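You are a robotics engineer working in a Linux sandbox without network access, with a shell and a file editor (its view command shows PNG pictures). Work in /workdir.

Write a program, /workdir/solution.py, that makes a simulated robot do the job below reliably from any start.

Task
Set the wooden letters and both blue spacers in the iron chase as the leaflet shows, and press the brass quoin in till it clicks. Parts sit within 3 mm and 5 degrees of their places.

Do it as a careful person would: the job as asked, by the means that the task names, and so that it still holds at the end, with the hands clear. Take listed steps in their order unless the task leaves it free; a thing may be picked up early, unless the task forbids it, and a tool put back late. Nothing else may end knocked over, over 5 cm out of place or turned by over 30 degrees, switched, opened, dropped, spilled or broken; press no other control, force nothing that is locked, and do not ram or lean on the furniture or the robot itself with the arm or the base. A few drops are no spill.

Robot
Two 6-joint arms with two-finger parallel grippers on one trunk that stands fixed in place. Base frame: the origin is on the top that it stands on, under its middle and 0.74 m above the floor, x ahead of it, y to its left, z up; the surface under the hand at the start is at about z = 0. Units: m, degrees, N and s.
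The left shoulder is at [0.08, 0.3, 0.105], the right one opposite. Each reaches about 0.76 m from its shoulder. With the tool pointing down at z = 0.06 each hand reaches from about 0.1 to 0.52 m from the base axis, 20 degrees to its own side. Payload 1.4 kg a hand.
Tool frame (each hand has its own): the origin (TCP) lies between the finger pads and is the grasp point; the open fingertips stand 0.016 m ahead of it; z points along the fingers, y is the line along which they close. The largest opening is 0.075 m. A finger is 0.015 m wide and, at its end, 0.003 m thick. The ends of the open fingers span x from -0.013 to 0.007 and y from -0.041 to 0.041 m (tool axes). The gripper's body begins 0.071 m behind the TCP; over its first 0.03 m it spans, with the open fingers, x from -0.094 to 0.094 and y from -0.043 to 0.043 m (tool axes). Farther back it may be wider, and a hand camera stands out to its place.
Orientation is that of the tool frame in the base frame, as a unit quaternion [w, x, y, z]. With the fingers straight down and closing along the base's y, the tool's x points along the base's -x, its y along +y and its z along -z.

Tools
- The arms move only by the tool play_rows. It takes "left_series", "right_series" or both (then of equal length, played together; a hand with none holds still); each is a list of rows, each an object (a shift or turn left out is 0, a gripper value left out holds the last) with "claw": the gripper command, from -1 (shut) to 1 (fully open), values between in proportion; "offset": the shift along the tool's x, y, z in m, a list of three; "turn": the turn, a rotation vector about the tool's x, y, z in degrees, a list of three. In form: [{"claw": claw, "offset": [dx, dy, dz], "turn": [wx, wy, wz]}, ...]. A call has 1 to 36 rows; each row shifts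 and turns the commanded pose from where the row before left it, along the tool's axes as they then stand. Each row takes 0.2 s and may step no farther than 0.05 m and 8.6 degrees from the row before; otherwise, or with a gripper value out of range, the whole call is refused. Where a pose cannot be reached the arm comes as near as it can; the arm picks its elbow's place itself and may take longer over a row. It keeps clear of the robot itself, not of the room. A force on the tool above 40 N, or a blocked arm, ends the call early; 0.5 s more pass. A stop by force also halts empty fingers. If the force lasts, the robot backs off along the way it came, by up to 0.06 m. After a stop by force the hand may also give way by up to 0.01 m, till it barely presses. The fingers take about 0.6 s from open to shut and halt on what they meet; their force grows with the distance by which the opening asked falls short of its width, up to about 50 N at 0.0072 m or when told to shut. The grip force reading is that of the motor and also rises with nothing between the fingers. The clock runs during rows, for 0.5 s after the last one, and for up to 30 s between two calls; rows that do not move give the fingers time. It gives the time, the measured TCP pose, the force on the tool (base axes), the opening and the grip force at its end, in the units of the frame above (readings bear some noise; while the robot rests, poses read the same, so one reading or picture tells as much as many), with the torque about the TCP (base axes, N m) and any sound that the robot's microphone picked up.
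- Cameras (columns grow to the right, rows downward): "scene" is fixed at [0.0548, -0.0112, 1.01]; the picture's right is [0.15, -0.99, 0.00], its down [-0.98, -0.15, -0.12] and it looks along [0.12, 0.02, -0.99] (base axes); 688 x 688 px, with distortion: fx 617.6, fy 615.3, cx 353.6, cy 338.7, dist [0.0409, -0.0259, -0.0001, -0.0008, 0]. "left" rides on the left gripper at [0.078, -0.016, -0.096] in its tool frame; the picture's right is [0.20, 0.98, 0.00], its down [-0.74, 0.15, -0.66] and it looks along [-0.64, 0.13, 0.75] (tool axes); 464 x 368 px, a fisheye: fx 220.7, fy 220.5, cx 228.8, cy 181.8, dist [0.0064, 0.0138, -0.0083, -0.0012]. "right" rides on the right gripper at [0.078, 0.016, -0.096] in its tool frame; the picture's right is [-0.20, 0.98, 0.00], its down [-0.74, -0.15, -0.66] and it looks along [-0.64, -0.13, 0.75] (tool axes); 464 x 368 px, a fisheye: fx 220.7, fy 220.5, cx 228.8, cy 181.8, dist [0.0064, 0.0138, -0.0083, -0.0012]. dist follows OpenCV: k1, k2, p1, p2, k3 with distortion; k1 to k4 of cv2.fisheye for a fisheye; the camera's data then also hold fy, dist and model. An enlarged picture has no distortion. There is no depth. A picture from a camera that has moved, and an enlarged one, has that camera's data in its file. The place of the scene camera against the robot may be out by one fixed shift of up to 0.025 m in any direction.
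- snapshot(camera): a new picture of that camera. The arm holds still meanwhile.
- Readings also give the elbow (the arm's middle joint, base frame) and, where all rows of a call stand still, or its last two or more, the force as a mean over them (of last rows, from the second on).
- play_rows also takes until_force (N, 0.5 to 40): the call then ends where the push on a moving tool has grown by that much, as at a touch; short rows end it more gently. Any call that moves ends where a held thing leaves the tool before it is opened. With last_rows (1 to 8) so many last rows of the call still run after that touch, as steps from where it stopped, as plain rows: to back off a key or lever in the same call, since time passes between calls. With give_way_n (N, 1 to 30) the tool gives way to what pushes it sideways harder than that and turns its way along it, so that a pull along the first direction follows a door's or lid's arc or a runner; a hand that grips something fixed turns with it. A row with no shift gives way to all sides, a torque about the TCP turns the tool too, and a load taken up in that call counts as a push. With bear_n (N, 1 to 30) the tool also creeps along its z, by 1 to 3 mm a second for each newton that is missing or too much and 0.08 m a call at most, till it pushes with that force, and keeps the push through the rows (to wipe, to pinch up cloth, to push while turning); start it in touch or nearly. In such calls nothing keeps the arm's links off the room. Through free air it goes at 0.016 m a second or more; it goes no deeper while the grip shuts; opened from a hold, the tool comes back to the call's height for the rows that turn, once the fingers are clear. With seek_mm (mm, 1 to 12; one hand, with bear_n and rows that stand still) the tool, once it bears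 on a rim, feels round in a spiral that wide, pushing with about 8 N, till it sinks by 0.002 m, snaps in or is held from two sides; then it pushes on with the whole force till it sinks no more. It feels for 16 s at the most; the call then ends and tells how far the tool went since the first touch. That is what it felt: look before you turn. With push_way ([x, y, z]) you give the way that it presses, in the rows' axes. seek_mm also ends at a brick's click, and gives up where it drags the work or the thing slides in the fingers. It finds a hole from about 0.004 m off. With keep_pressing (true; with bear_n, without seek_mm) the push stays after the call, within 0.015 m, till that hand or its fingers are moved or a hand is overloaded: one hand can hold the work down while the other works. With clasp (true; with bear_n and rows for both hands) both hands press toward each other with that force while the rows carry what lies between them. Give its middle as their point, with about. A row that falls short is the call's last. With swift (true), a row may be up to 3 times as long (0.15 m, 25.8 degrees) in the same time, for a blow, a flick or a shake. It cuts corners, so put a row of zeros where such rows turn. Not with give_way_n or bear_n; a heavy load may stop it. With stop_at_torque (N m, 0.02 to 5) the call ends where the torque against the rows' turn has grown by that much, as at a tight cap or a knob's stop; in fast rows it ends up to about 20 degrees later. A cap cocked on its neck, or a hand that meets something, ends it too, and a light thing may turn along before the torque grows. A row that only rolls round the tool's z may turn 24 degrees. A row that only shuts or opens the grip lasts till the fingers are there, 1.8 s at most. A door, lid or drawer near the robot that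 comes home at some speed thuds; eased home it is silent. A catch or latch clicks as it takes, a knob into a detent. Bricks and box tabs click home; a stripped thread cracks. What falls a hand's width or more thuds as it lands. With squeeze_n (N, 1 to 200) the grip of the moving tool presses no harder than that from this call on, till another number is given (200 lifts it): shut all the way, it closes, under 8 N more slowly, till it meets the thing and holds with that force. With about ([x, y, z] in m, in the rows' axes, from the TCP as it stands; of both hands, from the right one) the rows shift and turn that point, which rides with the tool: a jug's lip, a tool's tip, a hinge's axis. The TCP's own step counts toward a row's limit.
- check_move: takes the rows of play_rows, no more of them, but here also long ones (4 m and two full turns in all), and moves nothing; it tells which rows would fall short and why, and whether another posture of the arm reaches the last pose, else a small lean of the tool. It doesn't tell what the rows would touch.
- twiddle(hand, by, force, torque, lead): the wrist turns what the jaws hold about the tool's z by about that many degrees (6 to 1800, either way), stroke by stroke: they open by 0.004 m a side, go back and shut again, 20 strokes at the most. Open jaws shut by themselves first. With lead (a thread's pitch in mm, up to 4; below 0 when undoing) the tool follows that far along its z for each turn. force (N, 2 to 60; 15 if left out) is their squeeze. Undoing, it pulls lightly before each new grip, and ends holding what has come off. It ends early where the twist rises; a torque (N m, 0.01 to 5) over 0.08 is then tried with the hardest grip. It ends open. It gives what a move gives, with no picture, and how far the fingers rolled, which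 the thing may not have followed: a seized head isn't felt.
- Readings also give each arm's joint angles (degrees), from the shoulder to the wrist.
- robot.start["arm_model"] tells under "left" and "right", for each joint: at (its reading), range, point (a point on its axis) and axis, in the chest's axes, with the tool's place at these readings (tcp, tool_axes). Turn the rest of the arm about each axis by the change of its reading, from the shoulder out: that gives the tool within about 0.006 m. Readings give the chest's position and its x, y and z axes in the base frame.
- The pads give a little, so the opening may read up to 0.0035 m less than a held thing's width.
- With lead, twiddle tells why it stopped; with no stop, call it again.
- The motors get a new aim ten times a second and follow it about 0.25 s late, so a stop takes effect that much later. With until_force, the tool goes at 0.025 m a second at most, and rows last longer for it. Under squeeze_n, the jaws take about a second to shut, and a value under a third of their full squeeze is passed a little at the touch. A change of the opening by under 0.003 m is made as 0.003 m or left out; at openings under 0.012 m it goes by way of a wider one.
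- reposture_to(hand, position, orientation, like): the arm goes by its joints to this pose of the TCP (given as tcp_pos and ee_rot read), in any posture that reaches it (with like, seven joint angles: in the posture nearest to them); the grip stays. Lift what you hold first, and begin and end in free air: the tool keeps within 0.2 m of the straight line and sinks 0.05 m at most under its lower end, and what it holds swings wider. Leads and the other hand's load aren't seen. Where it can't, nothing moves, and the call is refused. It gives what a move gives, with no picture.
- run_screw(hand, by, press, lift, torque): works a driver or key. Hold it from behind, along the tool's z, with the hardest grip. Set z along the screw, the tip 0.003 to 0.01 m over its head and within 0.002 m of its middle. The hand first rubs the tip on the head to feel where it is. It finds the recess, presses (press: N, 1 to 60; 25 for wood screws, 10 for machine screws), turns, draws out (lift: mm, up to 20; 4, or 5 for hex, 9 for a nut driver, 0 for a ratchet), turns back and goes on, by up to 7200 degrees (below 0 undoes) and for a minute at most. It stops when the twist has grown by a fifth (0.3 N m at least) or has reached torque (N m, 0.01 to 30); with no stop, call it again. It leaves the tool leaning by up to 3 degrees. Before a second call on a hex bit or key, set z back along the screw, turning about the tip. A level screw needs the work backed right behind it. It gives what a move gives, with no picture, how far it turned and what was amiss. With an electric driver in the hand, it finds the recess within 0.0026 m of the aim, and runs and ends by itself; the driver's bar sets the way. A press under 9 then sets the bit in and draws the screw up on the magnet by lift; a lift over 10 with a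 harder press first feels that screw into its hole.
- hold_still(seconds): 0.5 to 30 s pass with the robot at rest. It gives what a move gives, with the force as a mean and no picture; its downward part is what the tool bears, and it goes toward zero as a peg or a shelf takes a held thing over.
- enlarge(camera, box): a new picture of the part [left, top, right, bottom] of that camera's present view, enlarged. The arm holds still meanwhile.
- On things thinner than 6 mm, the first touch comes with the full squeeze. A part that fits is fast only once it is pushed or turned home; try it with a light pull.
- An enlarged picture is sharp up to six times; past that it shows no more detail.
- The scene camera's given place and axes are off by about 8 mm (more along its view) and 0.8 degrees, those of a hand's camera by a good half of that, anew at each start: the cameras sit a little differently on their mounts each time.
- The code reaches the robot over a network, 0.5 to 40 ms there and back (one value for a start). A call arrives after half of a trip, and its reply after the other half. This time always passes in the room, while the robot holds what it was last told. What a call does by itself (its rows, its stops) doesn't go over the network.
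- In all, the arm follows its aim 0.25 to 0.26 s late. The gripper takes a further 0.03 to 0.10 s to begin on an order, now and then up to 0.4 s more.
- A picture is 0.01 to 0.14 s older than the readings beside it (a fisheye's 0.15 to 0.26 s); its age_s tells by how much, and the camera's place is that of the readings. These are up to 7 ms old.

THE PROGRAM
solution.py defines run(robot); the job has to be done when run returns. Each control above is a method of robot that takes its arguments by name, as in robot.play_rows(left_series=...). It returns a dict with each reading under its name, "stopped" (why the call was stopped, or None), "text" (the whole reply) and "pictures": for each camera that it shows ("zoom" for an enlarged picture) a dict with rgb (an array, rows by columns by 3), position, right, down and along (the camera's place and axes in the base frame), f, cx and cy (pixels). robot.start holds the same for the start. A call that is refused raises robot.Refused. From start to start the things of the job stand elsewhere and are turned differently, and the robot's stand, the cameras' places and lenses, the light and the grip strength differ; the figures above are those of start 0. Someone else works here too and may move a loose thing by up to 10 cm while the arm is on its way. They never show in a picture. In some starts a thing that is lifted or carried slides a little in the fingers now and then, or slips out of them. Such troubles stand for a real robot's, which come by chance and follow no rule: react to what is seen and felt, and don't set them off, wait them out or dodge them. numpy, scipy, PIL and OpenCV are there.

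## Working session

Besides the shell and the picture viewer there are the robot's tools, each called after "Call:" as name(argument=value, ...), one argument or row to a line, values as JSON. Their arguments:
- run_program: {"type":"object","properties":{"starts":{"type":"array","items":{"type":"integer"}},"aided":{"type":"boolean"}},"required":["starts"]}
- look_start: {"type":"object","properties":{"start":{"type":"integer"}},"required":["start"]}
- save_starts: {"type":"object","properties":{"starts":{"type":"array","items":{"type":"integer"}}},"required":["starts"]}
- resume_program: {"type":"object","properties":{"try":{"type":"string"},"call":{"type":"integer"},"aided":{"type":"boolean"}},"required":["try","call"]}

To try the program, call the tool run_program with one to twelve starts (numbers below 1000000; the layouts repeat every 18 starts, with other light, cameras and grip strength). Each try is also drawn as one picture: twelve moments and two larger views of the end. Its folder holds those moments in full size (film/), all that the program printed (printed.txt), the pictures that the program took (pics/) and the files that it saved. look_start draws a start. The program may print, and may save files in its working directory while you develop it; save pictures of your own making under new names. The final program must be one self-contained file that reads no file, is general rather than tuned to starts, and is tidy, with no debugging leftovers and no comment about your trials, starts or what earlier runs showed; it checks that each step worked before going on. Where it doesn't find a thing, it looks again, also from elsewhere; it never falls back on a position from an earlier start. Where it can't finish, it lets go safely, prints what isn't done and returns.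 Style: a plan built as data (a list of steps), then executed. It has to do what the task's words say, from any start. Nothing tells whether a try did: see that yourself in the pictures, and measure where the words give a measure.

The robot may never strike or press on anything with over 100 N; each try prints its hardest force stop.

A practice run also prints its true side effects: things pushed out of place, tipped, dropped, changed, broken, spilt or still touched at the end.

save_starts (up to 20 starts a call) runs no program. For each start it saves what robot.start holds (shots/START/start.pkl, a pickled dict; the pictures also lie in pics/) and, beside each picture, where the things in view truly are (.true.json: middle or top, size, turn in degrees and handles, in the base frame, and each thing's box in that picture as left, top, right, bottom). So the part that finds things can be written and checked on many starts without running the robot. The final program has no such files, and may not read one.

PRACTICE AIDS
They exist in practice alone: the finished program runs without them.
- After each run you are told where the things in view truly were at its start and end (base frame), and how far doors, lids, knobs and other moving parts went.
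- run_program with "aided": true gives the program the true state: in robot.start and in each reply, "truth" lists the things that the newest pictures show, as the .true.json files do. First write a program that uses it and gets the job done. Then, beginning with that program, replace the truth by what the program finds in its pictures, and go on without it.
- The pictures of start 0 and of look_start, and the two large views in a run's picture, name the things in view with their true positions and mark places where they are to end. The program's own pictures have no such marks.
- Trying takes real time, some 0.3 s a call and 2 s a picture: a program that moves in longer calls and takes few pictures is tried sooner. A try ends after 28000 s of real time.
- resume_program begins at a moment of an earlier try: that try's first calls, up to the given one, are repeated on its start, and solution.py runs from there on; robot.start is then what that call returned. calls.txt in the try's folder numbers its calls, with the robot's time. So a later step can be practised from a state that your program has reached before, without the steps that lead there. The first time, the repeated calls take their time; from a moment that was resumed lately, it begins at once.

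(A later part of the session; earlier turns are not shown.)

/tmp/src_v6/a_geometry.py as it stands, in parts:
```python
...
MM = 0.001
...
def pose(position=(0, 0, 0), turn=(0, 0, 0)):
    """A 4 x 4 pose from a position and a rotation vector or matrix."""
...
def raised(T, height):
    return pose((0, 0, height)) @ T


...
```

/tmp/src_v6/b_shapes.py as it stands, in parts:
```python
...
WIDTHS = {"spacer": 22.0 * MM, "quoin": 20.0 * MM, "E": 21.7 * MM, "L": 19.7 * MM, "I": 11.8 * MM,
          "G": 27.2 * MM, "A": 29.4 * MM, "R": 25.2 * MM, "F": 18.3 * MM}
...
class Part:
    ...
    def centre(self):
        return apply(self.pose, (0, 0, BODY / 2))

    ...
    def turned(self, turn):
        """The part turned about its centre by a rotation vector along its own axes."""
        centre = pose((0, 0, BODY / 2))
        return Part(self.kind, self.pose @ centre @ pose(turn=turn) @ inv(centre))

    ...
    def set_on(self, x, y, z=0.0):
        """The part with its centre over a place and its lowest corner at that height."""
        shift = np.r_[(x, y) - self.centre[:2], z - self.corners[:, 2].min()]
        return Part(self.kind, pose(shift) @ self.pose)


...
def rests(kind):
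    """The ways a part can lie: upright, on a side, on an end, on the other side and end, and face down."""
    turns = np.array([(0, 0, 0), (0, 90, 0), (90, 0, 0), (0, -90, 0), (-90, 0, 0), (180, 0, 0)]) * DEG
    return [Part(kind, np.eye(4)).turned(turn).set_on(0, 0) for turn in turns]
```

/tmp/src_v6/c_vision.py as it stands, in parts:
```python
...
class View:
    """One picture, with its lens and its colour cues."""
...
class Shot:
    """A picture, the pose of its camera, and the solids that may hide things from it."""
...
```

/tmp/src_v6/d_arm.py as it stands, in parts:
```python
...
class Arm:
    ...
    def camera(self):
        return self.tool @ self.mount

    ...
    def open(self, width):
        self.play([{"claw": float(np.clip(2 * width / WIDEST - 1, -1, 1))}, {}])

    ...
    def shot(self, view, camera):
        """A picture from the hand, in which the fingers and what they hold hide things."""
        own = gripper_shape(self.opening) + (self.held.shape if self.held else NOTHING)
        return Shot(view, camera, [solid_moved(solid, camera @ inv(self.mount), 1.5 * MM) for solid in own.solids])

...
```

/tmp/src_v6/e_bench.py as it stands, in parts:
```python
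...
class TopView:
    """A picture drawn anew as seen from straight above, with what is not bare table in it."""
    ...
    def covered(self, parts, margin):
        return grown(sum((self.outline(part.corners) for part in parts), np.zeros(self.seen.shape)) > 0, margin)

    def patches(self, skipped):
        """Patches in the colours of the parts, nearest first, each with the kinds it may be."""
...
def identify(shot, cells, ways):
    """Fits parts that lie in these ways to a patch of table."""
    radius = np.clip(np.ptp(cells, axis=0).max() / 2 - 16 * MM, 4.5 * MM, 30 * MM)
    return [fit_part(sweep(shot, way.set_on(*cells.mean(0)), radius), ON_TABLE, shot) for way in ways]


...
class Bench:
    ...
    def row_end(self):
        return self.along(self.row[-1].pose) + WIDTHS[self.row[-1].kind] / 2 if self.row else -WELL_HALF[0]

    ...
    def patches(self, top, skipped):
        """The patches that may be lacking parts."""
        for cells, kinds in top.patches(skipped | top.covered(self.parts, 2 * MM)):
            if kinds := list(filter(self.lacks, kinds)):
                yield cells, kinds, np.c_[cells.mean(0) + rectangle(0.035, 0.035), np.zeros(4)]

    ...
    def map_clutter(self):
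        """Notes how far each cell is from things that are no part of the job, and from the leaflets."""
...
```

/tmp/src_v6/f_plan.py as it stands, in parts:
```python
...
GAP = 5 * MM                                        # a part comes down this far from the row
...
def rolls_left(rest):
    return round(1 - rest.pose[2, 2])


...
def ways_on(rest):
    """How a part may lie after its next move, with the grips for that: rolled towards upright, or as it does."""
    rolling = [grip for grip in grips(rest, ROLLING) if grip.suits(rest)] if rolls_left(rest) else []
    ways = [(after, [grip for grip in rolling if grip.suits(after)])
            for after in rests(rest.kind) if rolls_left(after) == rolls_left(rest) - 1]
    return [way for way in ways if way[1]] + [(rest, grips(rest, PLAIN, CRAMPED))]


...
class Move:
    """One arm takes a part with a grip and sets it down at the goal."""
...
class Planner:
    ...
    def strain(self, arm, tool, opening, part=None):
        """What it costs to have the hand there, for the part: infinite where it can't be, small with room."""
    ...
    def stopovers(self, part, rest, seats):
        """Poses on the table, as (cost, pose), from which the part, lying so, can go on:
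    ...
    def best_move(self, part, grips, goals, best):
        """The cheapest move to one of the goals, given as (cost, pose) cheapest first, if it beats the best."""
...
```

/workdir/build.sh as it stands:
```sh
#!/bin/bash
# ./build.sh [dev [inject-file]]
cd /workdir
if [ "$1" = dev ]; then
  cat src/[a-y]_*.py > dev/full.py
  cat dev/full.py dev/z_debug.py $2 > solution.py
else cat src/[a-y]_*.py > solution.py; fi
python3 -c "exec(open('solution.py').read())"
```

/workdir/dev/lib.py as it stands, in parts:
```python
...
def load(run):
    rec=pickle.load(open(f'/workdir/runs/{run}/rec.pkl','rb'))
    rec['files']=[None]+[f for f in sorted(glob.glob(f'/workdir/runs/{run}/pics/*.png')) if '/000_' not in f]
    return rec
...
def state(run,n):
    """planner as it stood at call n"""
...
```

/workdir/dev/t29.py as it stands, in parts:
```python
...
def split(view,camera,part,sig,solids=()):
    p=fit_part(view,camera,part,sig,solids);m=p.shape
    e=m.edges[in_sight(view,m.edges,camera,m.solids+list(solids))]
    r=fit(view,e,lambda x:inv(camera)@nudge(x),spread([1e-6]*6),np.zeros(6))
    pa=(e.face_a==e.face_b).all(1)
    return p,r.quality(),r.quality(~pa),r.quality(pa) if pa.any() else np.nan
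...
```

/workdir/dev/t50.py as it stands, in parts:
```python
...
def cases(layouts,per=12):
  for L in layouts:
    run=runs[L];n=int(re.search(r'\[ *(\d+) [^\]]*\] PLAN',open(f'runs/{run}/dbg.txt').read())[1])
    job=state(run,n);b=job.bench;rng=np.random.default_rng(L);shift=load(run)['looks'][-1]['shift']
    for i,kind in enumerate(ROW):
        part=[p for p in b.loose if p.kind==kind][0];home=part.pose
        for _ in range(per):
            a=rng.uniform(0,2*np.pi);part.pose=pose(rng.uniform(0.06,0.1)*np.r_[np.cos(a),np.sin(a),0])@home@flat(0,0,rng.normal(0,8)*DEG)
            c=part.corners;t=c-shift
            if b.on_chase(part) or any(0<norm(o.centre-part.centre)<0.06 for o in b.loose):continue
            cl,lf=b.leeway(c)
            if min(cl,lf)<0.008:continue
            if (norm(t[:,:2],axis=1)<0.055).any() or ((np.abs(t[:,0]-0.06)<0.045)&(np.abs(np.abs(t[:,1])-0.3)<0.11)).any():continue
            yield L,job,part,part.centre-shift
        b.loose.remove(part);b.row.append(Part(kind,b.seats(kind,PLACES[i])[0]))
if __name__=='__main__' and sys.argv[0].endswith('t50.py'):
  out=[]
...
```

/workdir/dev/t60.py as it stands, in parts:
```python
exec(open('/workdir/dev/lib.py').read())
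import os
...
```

Call:
run_program(
  starts=[1006,1007,1008,1009,1010,1011],
  aided=false,
)

```text
start 1006: the program ran to its end; ended at 644 s after 480 calls; force stops 0; side effects: none; picture: runs/043_start1006/film.png
truly, at the start (base frame, m): blue spacer middle [0.253, 0.225, 0.01], turned -74.0 degrees; letter e block middle [0.21, 0.091, 0.012], turned 145.0 degrees; letter l block middle [0.268, -0.232, 0.012], turned -151.0 degrees; letter i block middle [0.193, -0.056, 0.012], turned 99.0 degrees; letter g block middle [0.356, 0.157, 0.012], turned 24.0 degrees; letter a block middle [0.333, -0.226, 0.012], turned -55.0 degrees; letter r block middle [0.189, -0.153, 0.012], turned 102.0 degrees; letter f block middle [0.328, 0.292, 0.012], turned -142.0 degrees; blue spacer middle [0.372, 0.062, 0.01], turned 171.0 degrees; spring quoin middle [0.291, -0.154, 0.01], turned 55.0 degrees; paper fence middle [0.427, 0.36, 0.008], turned -90.0 degrees; thumb nut middle [0.342, 0.355, 0.008], turned -90.0 degrees; bearing block middle [0.348, 0.42, 0.018], turned -88.0 degrees; bearing cap middle [0.442, 0.42, 0.008], turned -93.0 degrees; thumb nut middle [0.257, 0.355, 0.008], turned -90.0 degrees; bearing block middle [0.256, 0.42, 0.018], turned -92.0 degrees
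truly, at the end (base frame, m): blue spacer middle [0.277, -0.046, 0.016], turned -90.0 degrees; letter e block middle [0.277, 0.106, 0.018], turned -90.0 degrees; letter l block middle [0.277, 0.086, 0.018], turned -90.0 degrees; letter i block middle [0.277, 0.07, 0.018], turned 90.0 degrees; letter g block middle [0.277, 0.05, 0.018], turned -90.0 degrees; letter a block middle [0.277, 0.022, 0.018], turned -90.0 degrees; letter r block middle [0.277, -0.005, 0.018], turned -90.0 degrees; letter f block middle [0.277, -0.026, 0.018], turned -90.0 degrees; blue spacer middle [0.277, 0.128, 0.016], turned 90.0 degrees; spring quoin middle [0.277, -0.069, 0.016], turned 91.0 degrees; bearing block middle [0.256, 0.42, 0.018], turned -92.0 degrees; bearing block middle [0.348, 0.42, 0.018], turned -88.0 degrees; thumb nut middle [0.257, 0.355, 0.008], turned -90.0 degrees; thumb nut middle [0.342, 0.355, 0.008], turned -90.0 degrees; bearing cap middle [0.442, 0.42, 0.008], turned -93.0 degrees; paper fence middle [0.427, 0.36, 0.008], turned -90.0 degrees
set the E in place 2: the E is not where it was
Done.

start 1007: the program ran to its end; ended at 755 s after 526 calls; force stops 0; side effects: none; picture: runs/043_start1007/film.png
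truly, at the start (base frame, m): blue spacer middle [0.358, 0.192, 0.01], turned 98.0 degrees; letter e block middle [0.454, 0.137, 0.012], turned 13.0 degrees; letter l block middle [0.123, -0.051, 0.012], turned -9.0 degrees; letter i block middle [0.319, 0.24, 0.012], turned -43.0 degrees; letter g block middle [0.209, -0.027, 0.012], turned 163.0 degrees; letter a block middle [0.326, -0.188, 0.012], turned 145.0 degrees; letter r block middle [0.287, -0.284, 0.012], turned 25.0 degrees; letter f block middle [0.278, 0.286, 0.012], turned 90.0 degrees; blue spacer middle [0.2, -0.174, 0.01], turned -169.0 degrees; spring quoin middle [0.412, -0.045, 0.01], turned 10.0 degrees; paper fence middle [0.427, 0.36, 0.008], turned -90.0 degrees; thumb nut middle [0.342, 0.355, 0.008], turned -90.0 degrees; bearing block middle [0.348, 0.42, 0.018], turned -88.0 degrees; bearing cap middle [0.442, 0.42, 0.008], turned -93.0 degrees; thumb nut middle [0.257, 0.355, 0.008], turned -90.0 degrees; bearing block middle [0.256, 0.42, 0.018], turned -92.0 degrees
truly, at the end (base frame, m): blue spacer middle [0.277, 0.128, 0.016], turned 90.0 degrees; letter e block middle [0.277, 0.106, 0.018], turned -90.0 degrees; letter l block middle [0.277, 0.086, 0.018], turned -90.0 degrees; letter i block middle [0.277, 0.07, 0.018], turned -90.0 degrees; letter g block middle [0.277, 0.05, 0.018], turned -90.0 degrees; letter a block middle [0.277, 0.022, 0.018], turned -90.0 degrees; letter r block middle [0.277, -0.005, 0.018], turned -90.0 degrees; letter f block middle [0.277, -0.026, 0.018], turned -90.0 degrees; blue spacer middle [0.277, -0.046, 0.016], turned -90.0 degrees; spring quoin middle [0.277, -0.069, 0.016], turned 91.0 degrees
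set the R in place 7: the R is not where it was
Done.

start 1008: the program ran to its end; ended at 750 s after 527 calls; force stops 0; side effects: none; picture: runs/043_start1008/film.png
truly, at the start (base frame, m): blue spacer middle [0.284, 0.251, 0.01], turned 19.0 degrees; letter e block middle [0.191, 0.077, 0.012], turned 171.0 degrees; letter l block middle [0.418, -0.203, 0.012], turned -24.0 degrees; letter i block middle [0.352, 0.095, 0.012], turned 142.0 degrees; letter g block middle [0.395, 0.251, 0.012], turned -27.0 degrees; letter a block middle [0.395, -0.008, 0.012], turned 11.0 degrees; letter r block middle [0.081, -0.152, 0.012], turned 77.0 degrees; letter f block middle [0.137, 0.092, 0.012], turned -81.0 degrees; blue spacer middle [0.39, -0.265, 0.01], turned 73.0 degrees; spring quoin middle [0.379, -0.104, 0.01], turned -112.0 degrees; paper fence middle [0.427, 0.36, 0.008], turned -90.0 degrees; thumb nut middle [0.342, 0.355, 0.008], turned -90.0 degrees; bearing block middle [0.348, 0.42, 0.018], turned -88.0 degrees; bearing cap middle [0.442, 0.42, 0.008], turned -93.0 degrees; thumb nut middle [0.257, 0.355, 0.008], turned -90.0 degrees; bearing block middle [0.256, 0.42, 0.018], turned -92.0 degrees
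truly, at the end (base frame, m): blue spacer middle [0.277, 0.128, 0.016], turned -90.0 degrees; letter e block middle [0.277, 0.106, 0.018], turned -90.0 degrees; letter l block middle [0.277, 0.085, 0.018], turned -90.0 degrees; letter i block middle [0.277, 0.07, 0.018], turned 90.0 degrees; letter g block middle [0.277, 0.05, 0.018], turned -90.0 degrees; letter a block middle [0.277, 0.022, 0.018], turned -90.0 degrees; letter r block middle [0.277, -0.005, 0.018], turned -90.0 degrees; letter f block middle [0.277, -0.026, 0.018], turned -90.0 degrees; blue spacer middle [0.277, -0.046, 0.016], turned 90.0 degrees; spring quoin middle [0.277, -0.069, 0.016], turned -90.0 degrees
Done.

start 1009: the program ran to its end; ended at 664 s after 456 calls; force stops 0; side effects: none; picture: runs/043_start1009/film.png
truly, at the start (base frame, m): blue spacer middle [0.387, 0.202, 0.01], turned -156.0 degrees; letter e block middle [0.436, 0.051, 0.012], turned -17.0 degrees; letter l block middle [0.203, -0.013, 0.012], turned 153.0 degrees; letter i block middle [0.302, -0.359, 0.012], turned -42.0 degrees; letter g block middle [0.115, 0.138, 0.012], turned 7.0 degrees; letter a block middle [0.421, -0.087, 0.012], turned -41.0 degrees; letter r block middle [0.414, -0.155, 0.012], turned 147.0 degrees; letter f block middle [0.153, -0.121, 0.012], turned -39.0 degrees; blue spacer middle [0.396, -0.273, 0.01], turned 151.0 degrees; spring quoin middle [0.283, -0.26, 0.01], turned -129.0 degrees; bearing block middle [0.348, 0.32, 0.018], turned -88.0 degrees; paper fence middle [0.427, 0.26, 0.008], turned -90.0 degrees; bearing cap middle [0.442, 0.32, 0.008], turned -93.0 degrees; thumb nut middle [0.342, 0.255, 0.008], turned -90.0 degrees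; bearing block middle [0.348, 0.38, 0.018], turned -88.0 degrees; bearing cap middle [0.442, 0.38, 0.008], turned -93.0 degrees
truly, at the end (base frame, m): blue spacer middle [0.277, -0.146, 0.016], turned 90.0 degrees; letter e block middle [0.277, 0.006, 0.018], turned -90.0 degrees; letter l block middle [0.277, -0.014, 0.018], turned -90.0 degrees; letter i block middle [0.277, -0.03, 0.018], turned 90.0 degrees; letter g block middle [0.277, -0.05, 0.018], turned -90.0 degrees; letter a block middle [0.277, -0.078, 0.018], turned -90.0 degrees; letter r block middle [0.277, -0.105, 0.018], turned -90.0 degrees; letter f block middle [0.277, -0.126, 0.018], turned -90.0 degrees; blue spacer middle [0.277, 0.028, 0.016], turned -90.0 degrees; spring quoin middle [0.277, -0.169, 0.016], turned -90.0 degrees
Done.

start 1010: the program ran to its end; ended at 609 s after 439 calls; force stops 0; side effects: none; picture: runs/043_start1010/film.png
truly, at the start (base frame, m): blue spacer middle [0.373, 0.196, 0.01], turned -157.0 degrees; letter e block middle [0.387, 0.138, 0.012], turned 46.0 degrees; letter l block middle [0.357, -0.338, 0.012], turned 175.0 degrees; letter i block middle [0.387, -0.158, 0.012], turned -57.0 degrees; letter g block middle [0.208, 0.218, 0.012], turned 66.0 degrees; letter a block middle [0.174, -0.021, 0.012], turned 54.0 degrees; letter r block middle [0.24, -0.28, 0.012], turned -79.0 degrees; letter f block middle [0.371, 0.046, 0.012], turned 168.0 degrees; blue spacer middle [0.364, -0.06, 0.01], turned 146.0 degrees; spring quoin middle [0.264, -0.206, 0.01], turned -73.0 degrees; paper fence middle [0.427, 0.31, 0.008], turned -90.0 degrees; thumb nut middle [0.342, 0.305, 0.008], turned -90.0 degrees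; bearing block middle [0.348, 0.37, 0.018], turned -88.0 degrees; bearing cap middle [0.442, 0.37, 0.008], turned -93.0 degrees; bearing block middle [0.348, 0.43, 0.018], turned -88.0 degrees; thumb nut middle [0.257, 0.305, 0.008], turned -90.0 degrees
truly, at the end (base frame, m): blue spacer middle [0.277, 0.078, 0.016], turned 90.0 degrees; letter e block middle [0.277, 0.056, 0.018], turned -90.0 degrees; letter l block middle [0.277, 0.036, 0.018], turned -90.0 degrees; letter i block middle [0.277, 0.02, 0.018], turned -90.0 degrees; letter g block middle [0.277, 0.0, 0.018], turned -90.0 degrees; letter a block middle [0.277, -0.028, 0.018], turned -90.0 degrees; letter r block middle [0.277, -0.055, 0.018], turned -90.0 degrees; letter f block middle [0.277, -0.076, 0.018], turned -90.0 degrees; blue spacer middle [0.277, -0.097, 0.016], turned 90.0 degrees; spring quoin middle [0.277, -0.119, 0.016], turned 90.0 degrees; bearing block middle [0.256, 0.43, 0.018], turned -92.0 degrees; bearing block middle [0.256, 0.37, 0.018], turned -92.0 degrees; bearing block middle [0.348, 0.43, 0.018], turned -88.0 degrees; bearing block middle [0.348, 0.37, 0.018], turned -88.0 degrees; thumb nut middle [0.257, 0.305, 0.008], turned -90.0 degrees; bearing cap middle [0.442, 0.43, 0.008], turned -93.0 degrees
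Done.

start 1011: the program ran to its end; ended at 2351 s after 1582 calls; force stops 0; side effects: none; picture: runs/043_start1011/film.png
truly, at the start (base frame, m): blue spacer middle [0.374, -0.016, 0.01], turned -39.0 degrees; letter e block middle [0.335, -0.129, 0.012], turned 128.0 degrees; letter l block middle [0.189, 0.058, 0.012], turned -175.0 degrees; letter i block middle [0.295, -0.221, 0.012], turned 140.0 degrees; letter g block middle [0.423, 0.251, 0.012], turned 158.0 degrees; letter a block middle [0.391, 0.113, 0.012], turned 110.0 degrees; letter r block middle [0.202, -0.234, 0.012], turned 135.0 degrees; letter f block middle [0.332, 0.175, 0.012], turned -27.0 degrees; blue spacer middle [0.332, -0.295, 0.01], turned 170.0 degrees; spring quoin middle [0.206, -0.104, 0.01], turned 74.0 degrees; paper fence middle [0.427, 0.36, 0.008], turned -90.0 degrees; thumb nut middle [0.342, 0.355, 0.008], turned -90.0 degrees; bearing block middle [0.348, 0.42, 0.018], turned -88.0 degrees; bearing cap middle [0.442, 0.42, 0.008], turned -93.0 degrees; thumb nut middle [0.257, 0.355, 0.008], turned -90.0 degrees; bearing block middle [0.256, 0.42, 0.018], turned -92.0 degrees
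truly, at the end (base frame, m): blue spacer middle [0.277, 0.128, 0.016], turned -90.0 degrees; letter e block middle [0.277, 0.106, 0.018], turned -90.0 degrees; letter l block middle [0.277, 0.086, 0.018], turned -90.0 degrees; letter i block middle [0.277, 0.07, 0.018], turned -90.0 degrees; letter g block middle [0.277, 0.05, 0.018], turned -90.0 degrees; letter a block middle [0.277, 0.022, 0.018], turned -90.0 degrees; letter r block middle [0.277, -0.005, 0.018], turned -90.0 degrees; letter f block middle [0.277, -0.026, 0.018], turned -90.0 degrees; blue spacer middle [0.277, -0.046, 0.016], turned -90.0 degrees; spring quoin middle [0.277, -0.069, 0.016], turned 90.0 degrees; bearing block middle [0.256, 0.48, 0.018], turned -92.0 degrees; bearing block middle [0.256, 0.42, 0.018], turned -92.0 degrees; bearing block middle [0.348, 0.48, 0.018], turned -88.0 degrees; bearing block middle [0.348, 0.42, 0.018], turned -88.0 degrees; thumb nut middle [0.257, 0.355, 0.008], turned -90.0 degrees; thumb nut middle [0.342, 0.355, 0.008], turned -90.0 degrees
set the L in place 3: the left arm stopped: stopped in row 8 (left hand): the held thing left the tool; the commanded pose is now the measured one
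set the L in place 3: the L is not where it was
set the L in place 3: the left arm stopped: stopped in row 8 (left hand): the held thing left the tool; the commanded pose is now the measured one
Done.
```

View /workdir/runs/043_start1011/film.png

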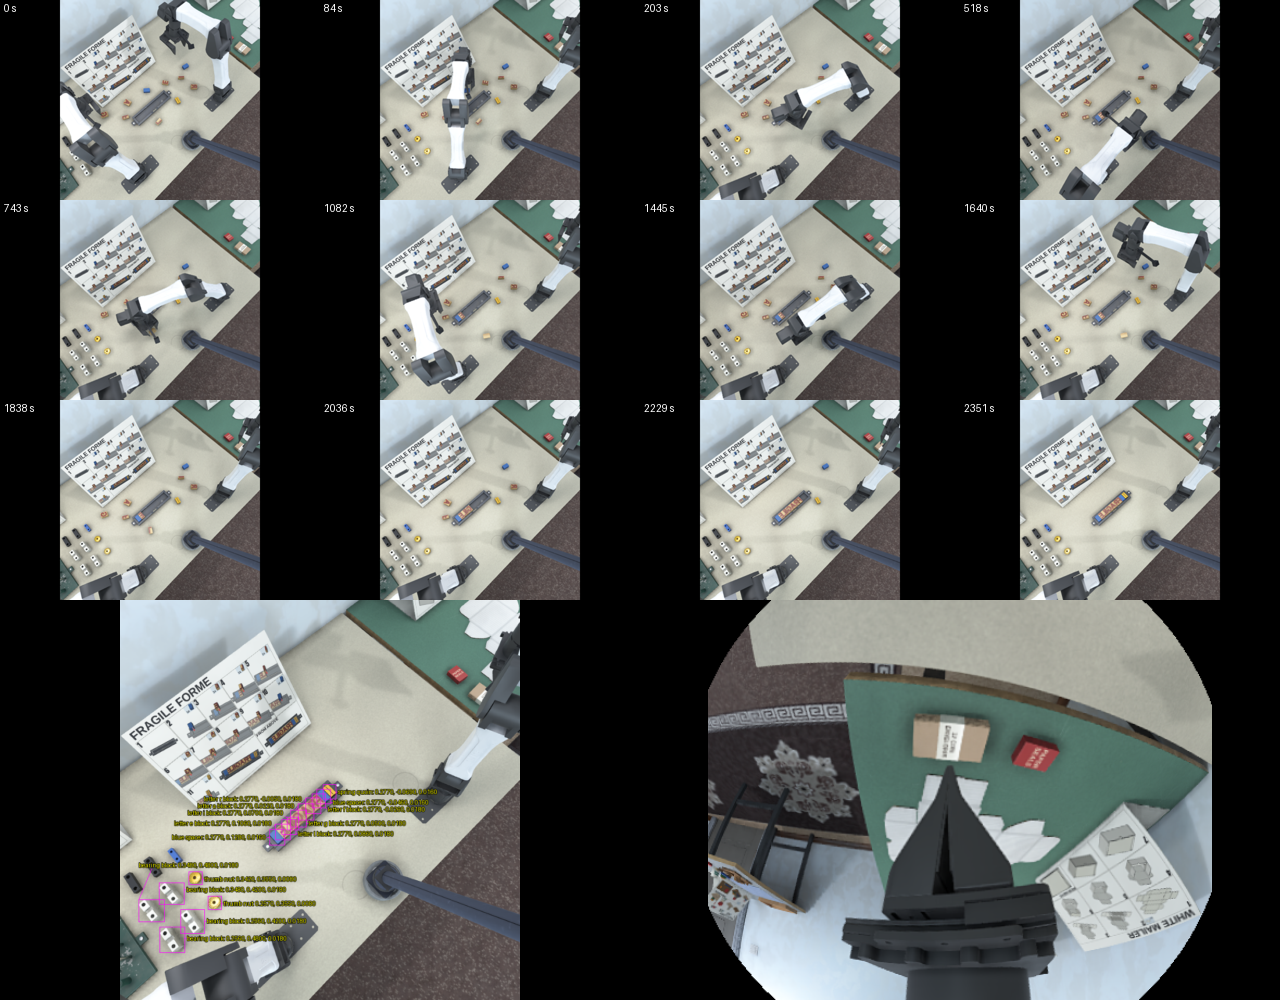

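```bash
cd /workdir; head -3 runs/043_start1011/calls.txt | cut -c1-200; grep -n "left the tool" runs/043_start1011/calls.txt | cut -c1-200; grep "scene" runs/043_start1011/calls.txt | grep snapshot | awk '{printf "%s:%s ", $1, $2}' | cut -c1-1200; ls runs/043_start1011/pics | grep -c png
```

```text
1 0.1 s enlarge
2 0.2 s enlarge
3 1.0 s reposture_to
455
```

```bash
cd /workdir && cp solution.py /tmp/final_v6.py && ./build.sh dev
```

```text
(no output)
```

Call:
run_program(
  starts=[1011],
  aided=true,
)

```text
start 1011: the program ran to its end; ended at 674 s after 497 calls; force stops 0; side effects: none; picture: runs/044_start1011/film.png
truly, at the start (base frame, m): blue spacer middle [0.374, -0.016, 0.01], turned -39.0 degrees; letter e block middle [0.335, -0.129, 0.012], turned 128.0 degrees; letter l block middle [0.189, 0.058, 0.012], turned -175.0 degrees; letter i block middle [0.295, -0.221, 0.012], turned 140.0 degrees; letter g block middle [0.423, 0.251, 0.012], turned 158.0 degrees; letter a block middle [0.391, 0.113, 0.012], turned 110.0 degrees; letter r block middle [0.202, -0.234, 0.012], turned 135.0 degrees; letter f block middle [0.332, 0.175, 0.012], turned -27.0 degrees; blue spacer middle [0.332, -0.295, 0.01], turned 170.0 degrees; spring quoin middle [0.206, -0.104, 0.01], turned 74.0 degrees; paper fence middle [0.427, 0.36, 0.008], turned -90.0 degrees; thumb nut middle [0.342, 0.355, 0.008], turned -90.0 degrees; bearing block middle [0.348, 0.42, 0.018], turned -88.0 degrees; bearing cap middle [0.442, 0.42, 0.008], turned -93.0 degrees; thumb nut middle [0.257, 0.355, 0.008], turned -90.0 degrees; bearing block middle [0.256, 0.42, 0.018], turned -92.0 degrees
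truly, at the end (base frame, m): blue spacer middle [0.277, 0.128, 0.016], turned -90.0 degrees; letter e block middle [0.277, 0.106, 0.018], turned -90.0 degrees; letter l block middle [0.277, 0.086, 0.018], turned -90.0 degrees; letter i block middle [0.277, 0.07, 0.018], turned -90.0 degrees; letter g block middle [0.277, 0.05, 0.018], turned -90.0 degrees; letter a block middle [0.277, 0.022, 0.018], turned -90.0 degrees; letter r block middle [0.277, -0.005, 0.018], turned -90.0 degrees; letter f block middle [0.277, -0.026, 0.018], turned -90.0 degrees; blue spacer middle [0.277, -0.046, 0.016], turned -90.0 degrees; spring quoin middle [0.277, -0.069, 0.016], turned 90.0 degrees; bearing block middle [0.256, 0.48, 0.018], turned -92.0 degrees; bearing block middle [0.256, 0.42, 0.018], turned -92.0 degrees; bearing block middle [0.348, 0.48, 0.018], turned -88.0 degrees; bearing block middle [0.348, 0.42, 0.018], turned -88.0 degrees; thumb nut middle [0.257, 0.355, 0.008], turned -90.0 degrees; thumb nut middle [0.342, 0.355, 0.008], turned -90.0 degrees
set the G in place 5: the G is not where it was
Done.
```

```bash
cd /workdir && python3 - <<'EOF'
import glob,cv2,numpy as np,re,json
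d='runs/043_start1011'
fs=sorted(glob.glob(d+'/pics/*.png'),key=lambda f:int(f.split('/')[-1].split('_')[0]))
calls={int(l.split()[0]):float(l.split()[1]) for l in open(d+'/calls.txt')}
print(fs[3:8], len(calls))
seq=''
ims=[]
for f in fs:
    n,k=f.split('/')[-1][:-4].split('_');n=int(n)
    seq+=('\n%d '%n if k=='scene' else '')+k[0]
    if k=='scene' and n>100:
        im=cv2.resize(cv2.imread(f)[330:520,220:410],(225,225),interpolation=cv2.INTER_CUBIC);cv2.putText(im,str(n),(3,15),0,0.5,(0,0,255),2);ims.append(im)
print(seq.replace('\n',' | '))
ims=ims[:24];ims+=[ims[0]*0]*(-len(ims)%8)
cv2.imwrite('pics/a.png',np.vstack([np.hstack(ims[i:i+8]) for i in range(0,len(ims),8)]))
EOF
```

```text
['runs/043_start1011/pics/001_zoom.png', 'runs/043_start1011/pics/002_zoom.png', 'runs/043_start1011/pics/011_scene.png', 'runs/043_start1011/pics/012_zoom.png', 'runs/043_start1011/pics/013_scene.png'] 1582
 | 0 slrzz | 11 sz | 13 szzzzzzzzzzzzzzzzzzzzzzlll | 54 srrr | 71 slllllllll | 107 szrrrrrrrrrr | 145 szlll | 166 szzzrlllrrrrrrr | 251 szzzrlllrrrrrrr | 324 szzzrlllrrrrrrr | 388 szzzrlllrrrrrrr | 460 szzzrlllrr | 511 szzzrrllrrrrrrr | 576 szzzllrrrrrrrr | 632 szzzllrrrrrrrr | 687 szzzllrlllllll | 737 szzzllrlllllll | 787 szzzllrlllllll | 837 szzzllrlllllll | 887 szzzllrlll | 928 szzzrlrrrrrrrrr | 1009 szzzllrrrrrrrr | 1071 szzzrllrrrrrrr | 1121 szzzllrrrrrrrrr | 1168 szzzrllrlllllll | 1252 szzlllllllllllll | 1292 szrrrrrrrrrrrrr | 1331 szllllllll | 1369 szzrrrrrrrrrrrr | 1407 szllllllll | 1436 szzlllllllllll | 1472 szrrrrrrrrrr | 1505 szllllllllllllllll | 1550 szrrrrrrrrr | 1581 szrrrrrrrrr | 1612 szrrr | 1636 sz
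```

View /workdir/pics/a.png

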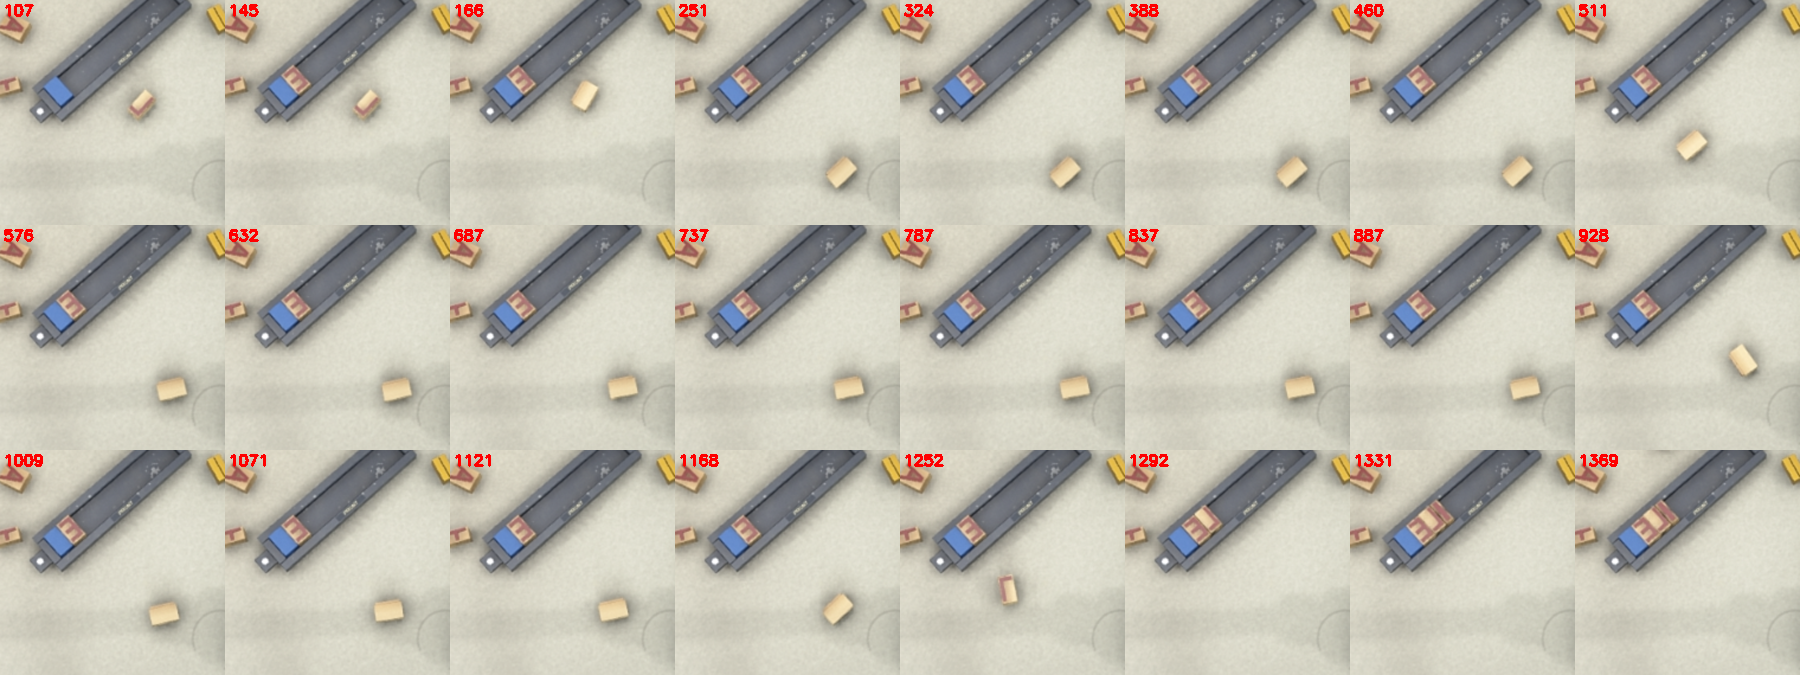

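```bash
cd /workdir && cat > dev/t61.py <<'EOF'
exec(open('/workdir/dev/lib.py').read())
import json,re
run='044_start1011'
n=int([re.match(r'\[ *(\d+)',l).group(1) for l in open(f'runs/{run}/dbg.txt') if 'PLAN 2 ' in l][0])
job=state(run,n);b=job.bench;pl=job.planner
def pic(name):
    m=json.load(open(f'runs/043_start1011/pics/{name}.json'));m=m.get('camera',m) if isinstance(m.get('camera'),dict) else m
    return dict(m,rgb=cv2.imread(f'runs/043_start1011/pics/{name}.png')[...,::-1])
lift=b.top.shot.camera[2,3]-b.top.shot.view.given[2,3]
b.loose=[p for p in b.loose if p.kind!='L']
meta=b.top.shot.view.picture
def setup(k):
    b.loose=[p for p in b.loose if p.kind!='L']
    v=View(dict(meta,rgb=cv2.imread(f'runs/043_start1011/pics/{k}_scene.png')[...,::-1]))
    b.top=TopView(Shot(v,raised(v.given,lift)))
    cells=[c for c,kinds in b.top.patches(b.top.covered(b.parts,2*MM)) if c[:,0].mean()<0.25 and abs(c[:,1].mean())<0.2 and 'L' in kinds][0]
    p=identify(b.top.shot,cells,[rests('L')[1]])[0]
    return p
if __name__=='__main__':
  for k in 251,576:
    p=setup(k)
    for flip in 0,1:
        q=p.turned((0,np.pi*flip,0)).set_on(*p.centre[:2])
        b.loose=[x for x in b.loose if x.kind!='L']+[q];b.map_clutter()
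        print(k,flip,q.centre,'face',q.pose[:3,2].round(2))
        rest=max(rests('L'),key=lambda r:r.pose[2,:3]@q.pose[2,:3])
        seats=[raised(s,3*MM) for s in b.seats('L',b.row_end()+WIDTHS['L']/2+GAP)]
        for after,options in ways_on(rest):
            goals=pl.stopovers(q,after,seats)
            m=pl.best_move(q,options,goals,Move(np.inf))
            takes=sorted((round(g.cost+pl.strain(a,q.pose@g.tool,g.opening,q),1),a.side[0],g.axis) for g in options[:60] for a in job.arms)[:3]
            print('  after',rolls_left(after),len(options),'goals',len(goals),'best goal',round(goals[0][0],1) if goals else None,'move',round(m.cost,1),m.arm and (m.arm.side,m.goal[:3,3].round(3)),'takes',takes)
EOF
python3 dev/t61.py
```

```text
251 0 [0.09 0.1  0.01] face [1. 0. 0.]
  after 0 24 goals 110 best goal 0.1 move 8.3 ('left', array([0.16, 0.1 , 0.  ])) takes [(np.float64(6.8), 'r', np.int64(1)), (np.float64(6.9), 'l', np.int64(1)), (np.float64(7.4), 'r', np.int64(1))]
  after 1 1520 goals 31 best goal 22.4 move 22.4 ('right', array([0.08, 0.1 , 0.01])) takes [(np.float64(0.0), 'r', np.int64(1)), (np.float64(0.1), 'l', np.int64(1)), (np.float64(0.6), 'r', np.int64(1))]
251 1 [0.09 0.1  0.01] face [-1. -0. -0.]
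  after 0 24 goals 110 best goal 0.1 move inf None takes [(inf, 'l', np.int64(1)), (inf, 'l', np.int64(1)), (inf, 'l', np.int64(1))]
  after 1 1520 goals 31 best goal 22.4 move 25.0 ('right', array([0.08, 0.1 , 0.01])) takes [(np.float64(0.0), 'r', np.int64(1)), (np.float64(0.1), 'l', np.int64(1)), (np.float64(0.6), 'r', np.int64(1))]
576 0 [0.09 0.08 0.01] face [-0.87  0.49  0.  ]
  after 0 24 goals 105 best goal 0.1 move 30.7 ('left', array([0.17, 0.12, 0.  ])) takes [(np.float64(29.0), 'l', np.int64(1)), (np.float64(29.6), 'l', np.int64(1)), (np.float64(30.5), 'l', np.int64(1))]
  after 1 1520 goals 32 best goal 22.4 move 23.8 ('left', array([0.17, 0.11, 0.01])) takes [(np.float64(0.6), 'l', np.int64(1)), (np.float64(0.6), 'r', np.int64(1)), (np.float64(0.8), 'l', np.int64(1))]
576 1 [0.09 0.08 0.01] face [ 0.87 -0.49 -0.  ]
  after 0 24 goals 105 best goal 0.1 move 8.2 ('right', array([0.12, 0.06, 0.  ])) takes [(np.float64(6.8), 'l', np.int64(1)), (np.float64(6.8), 'r', np.int64(1)), (np.float64(7.4), 'l', np.int64(1))]
  after 1 1520 goals 32 best goal 22.4 move 22.9 ('right', array([0.08, 0.09, 0.01])) takes [(np.float64(0.4), 'l', np.int64(1)), (np.float64(0.5), 'r', np.int64(1)), (np.float64(0.6), 'l', np.int64(1))]
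```

```bash
cd /workdir && python3 - <<'EOF'
import glob,cv2,numpy as np,json
d='runs/043_start1011'
fs=sorted(glob.glob(d+'/pics/*.png'),key=lambda f:int(f.split('/')[-1].split('_')[0]))
rows=[]
for a,b in (251,324),(324,388),(576,632),(687,737),(1168,1252):
    ims=[]
    for f in fs:
        n,k=f.split('/')[-1][:-4].split('_');n=int(n)
        if a<n<b and k in('left','right'):
            im=cv2.resize(cv2.imread(f)[70:220,157:307],(160,160),interpolation=cv2.INTER_CUBIC)
            j=json.load(open(f[:-4]+'.json'))
            cv2.putText(im,f'{n}{k[0]}',(3,12),0,0.45,(0,0,255),1);cv2.putText(im,' '.join('%.1f'%x for x in j['along']),(3,154),0,0.4,(0,255,255),1);ims.append(im)
    ims=(ims+[ims[0]*0]*11)[:11];rows.append(np.hstack(ims))
cv2.imwrite('pics/a.png',np.vstack(rows))
EOF
```

```text
(no output)
```

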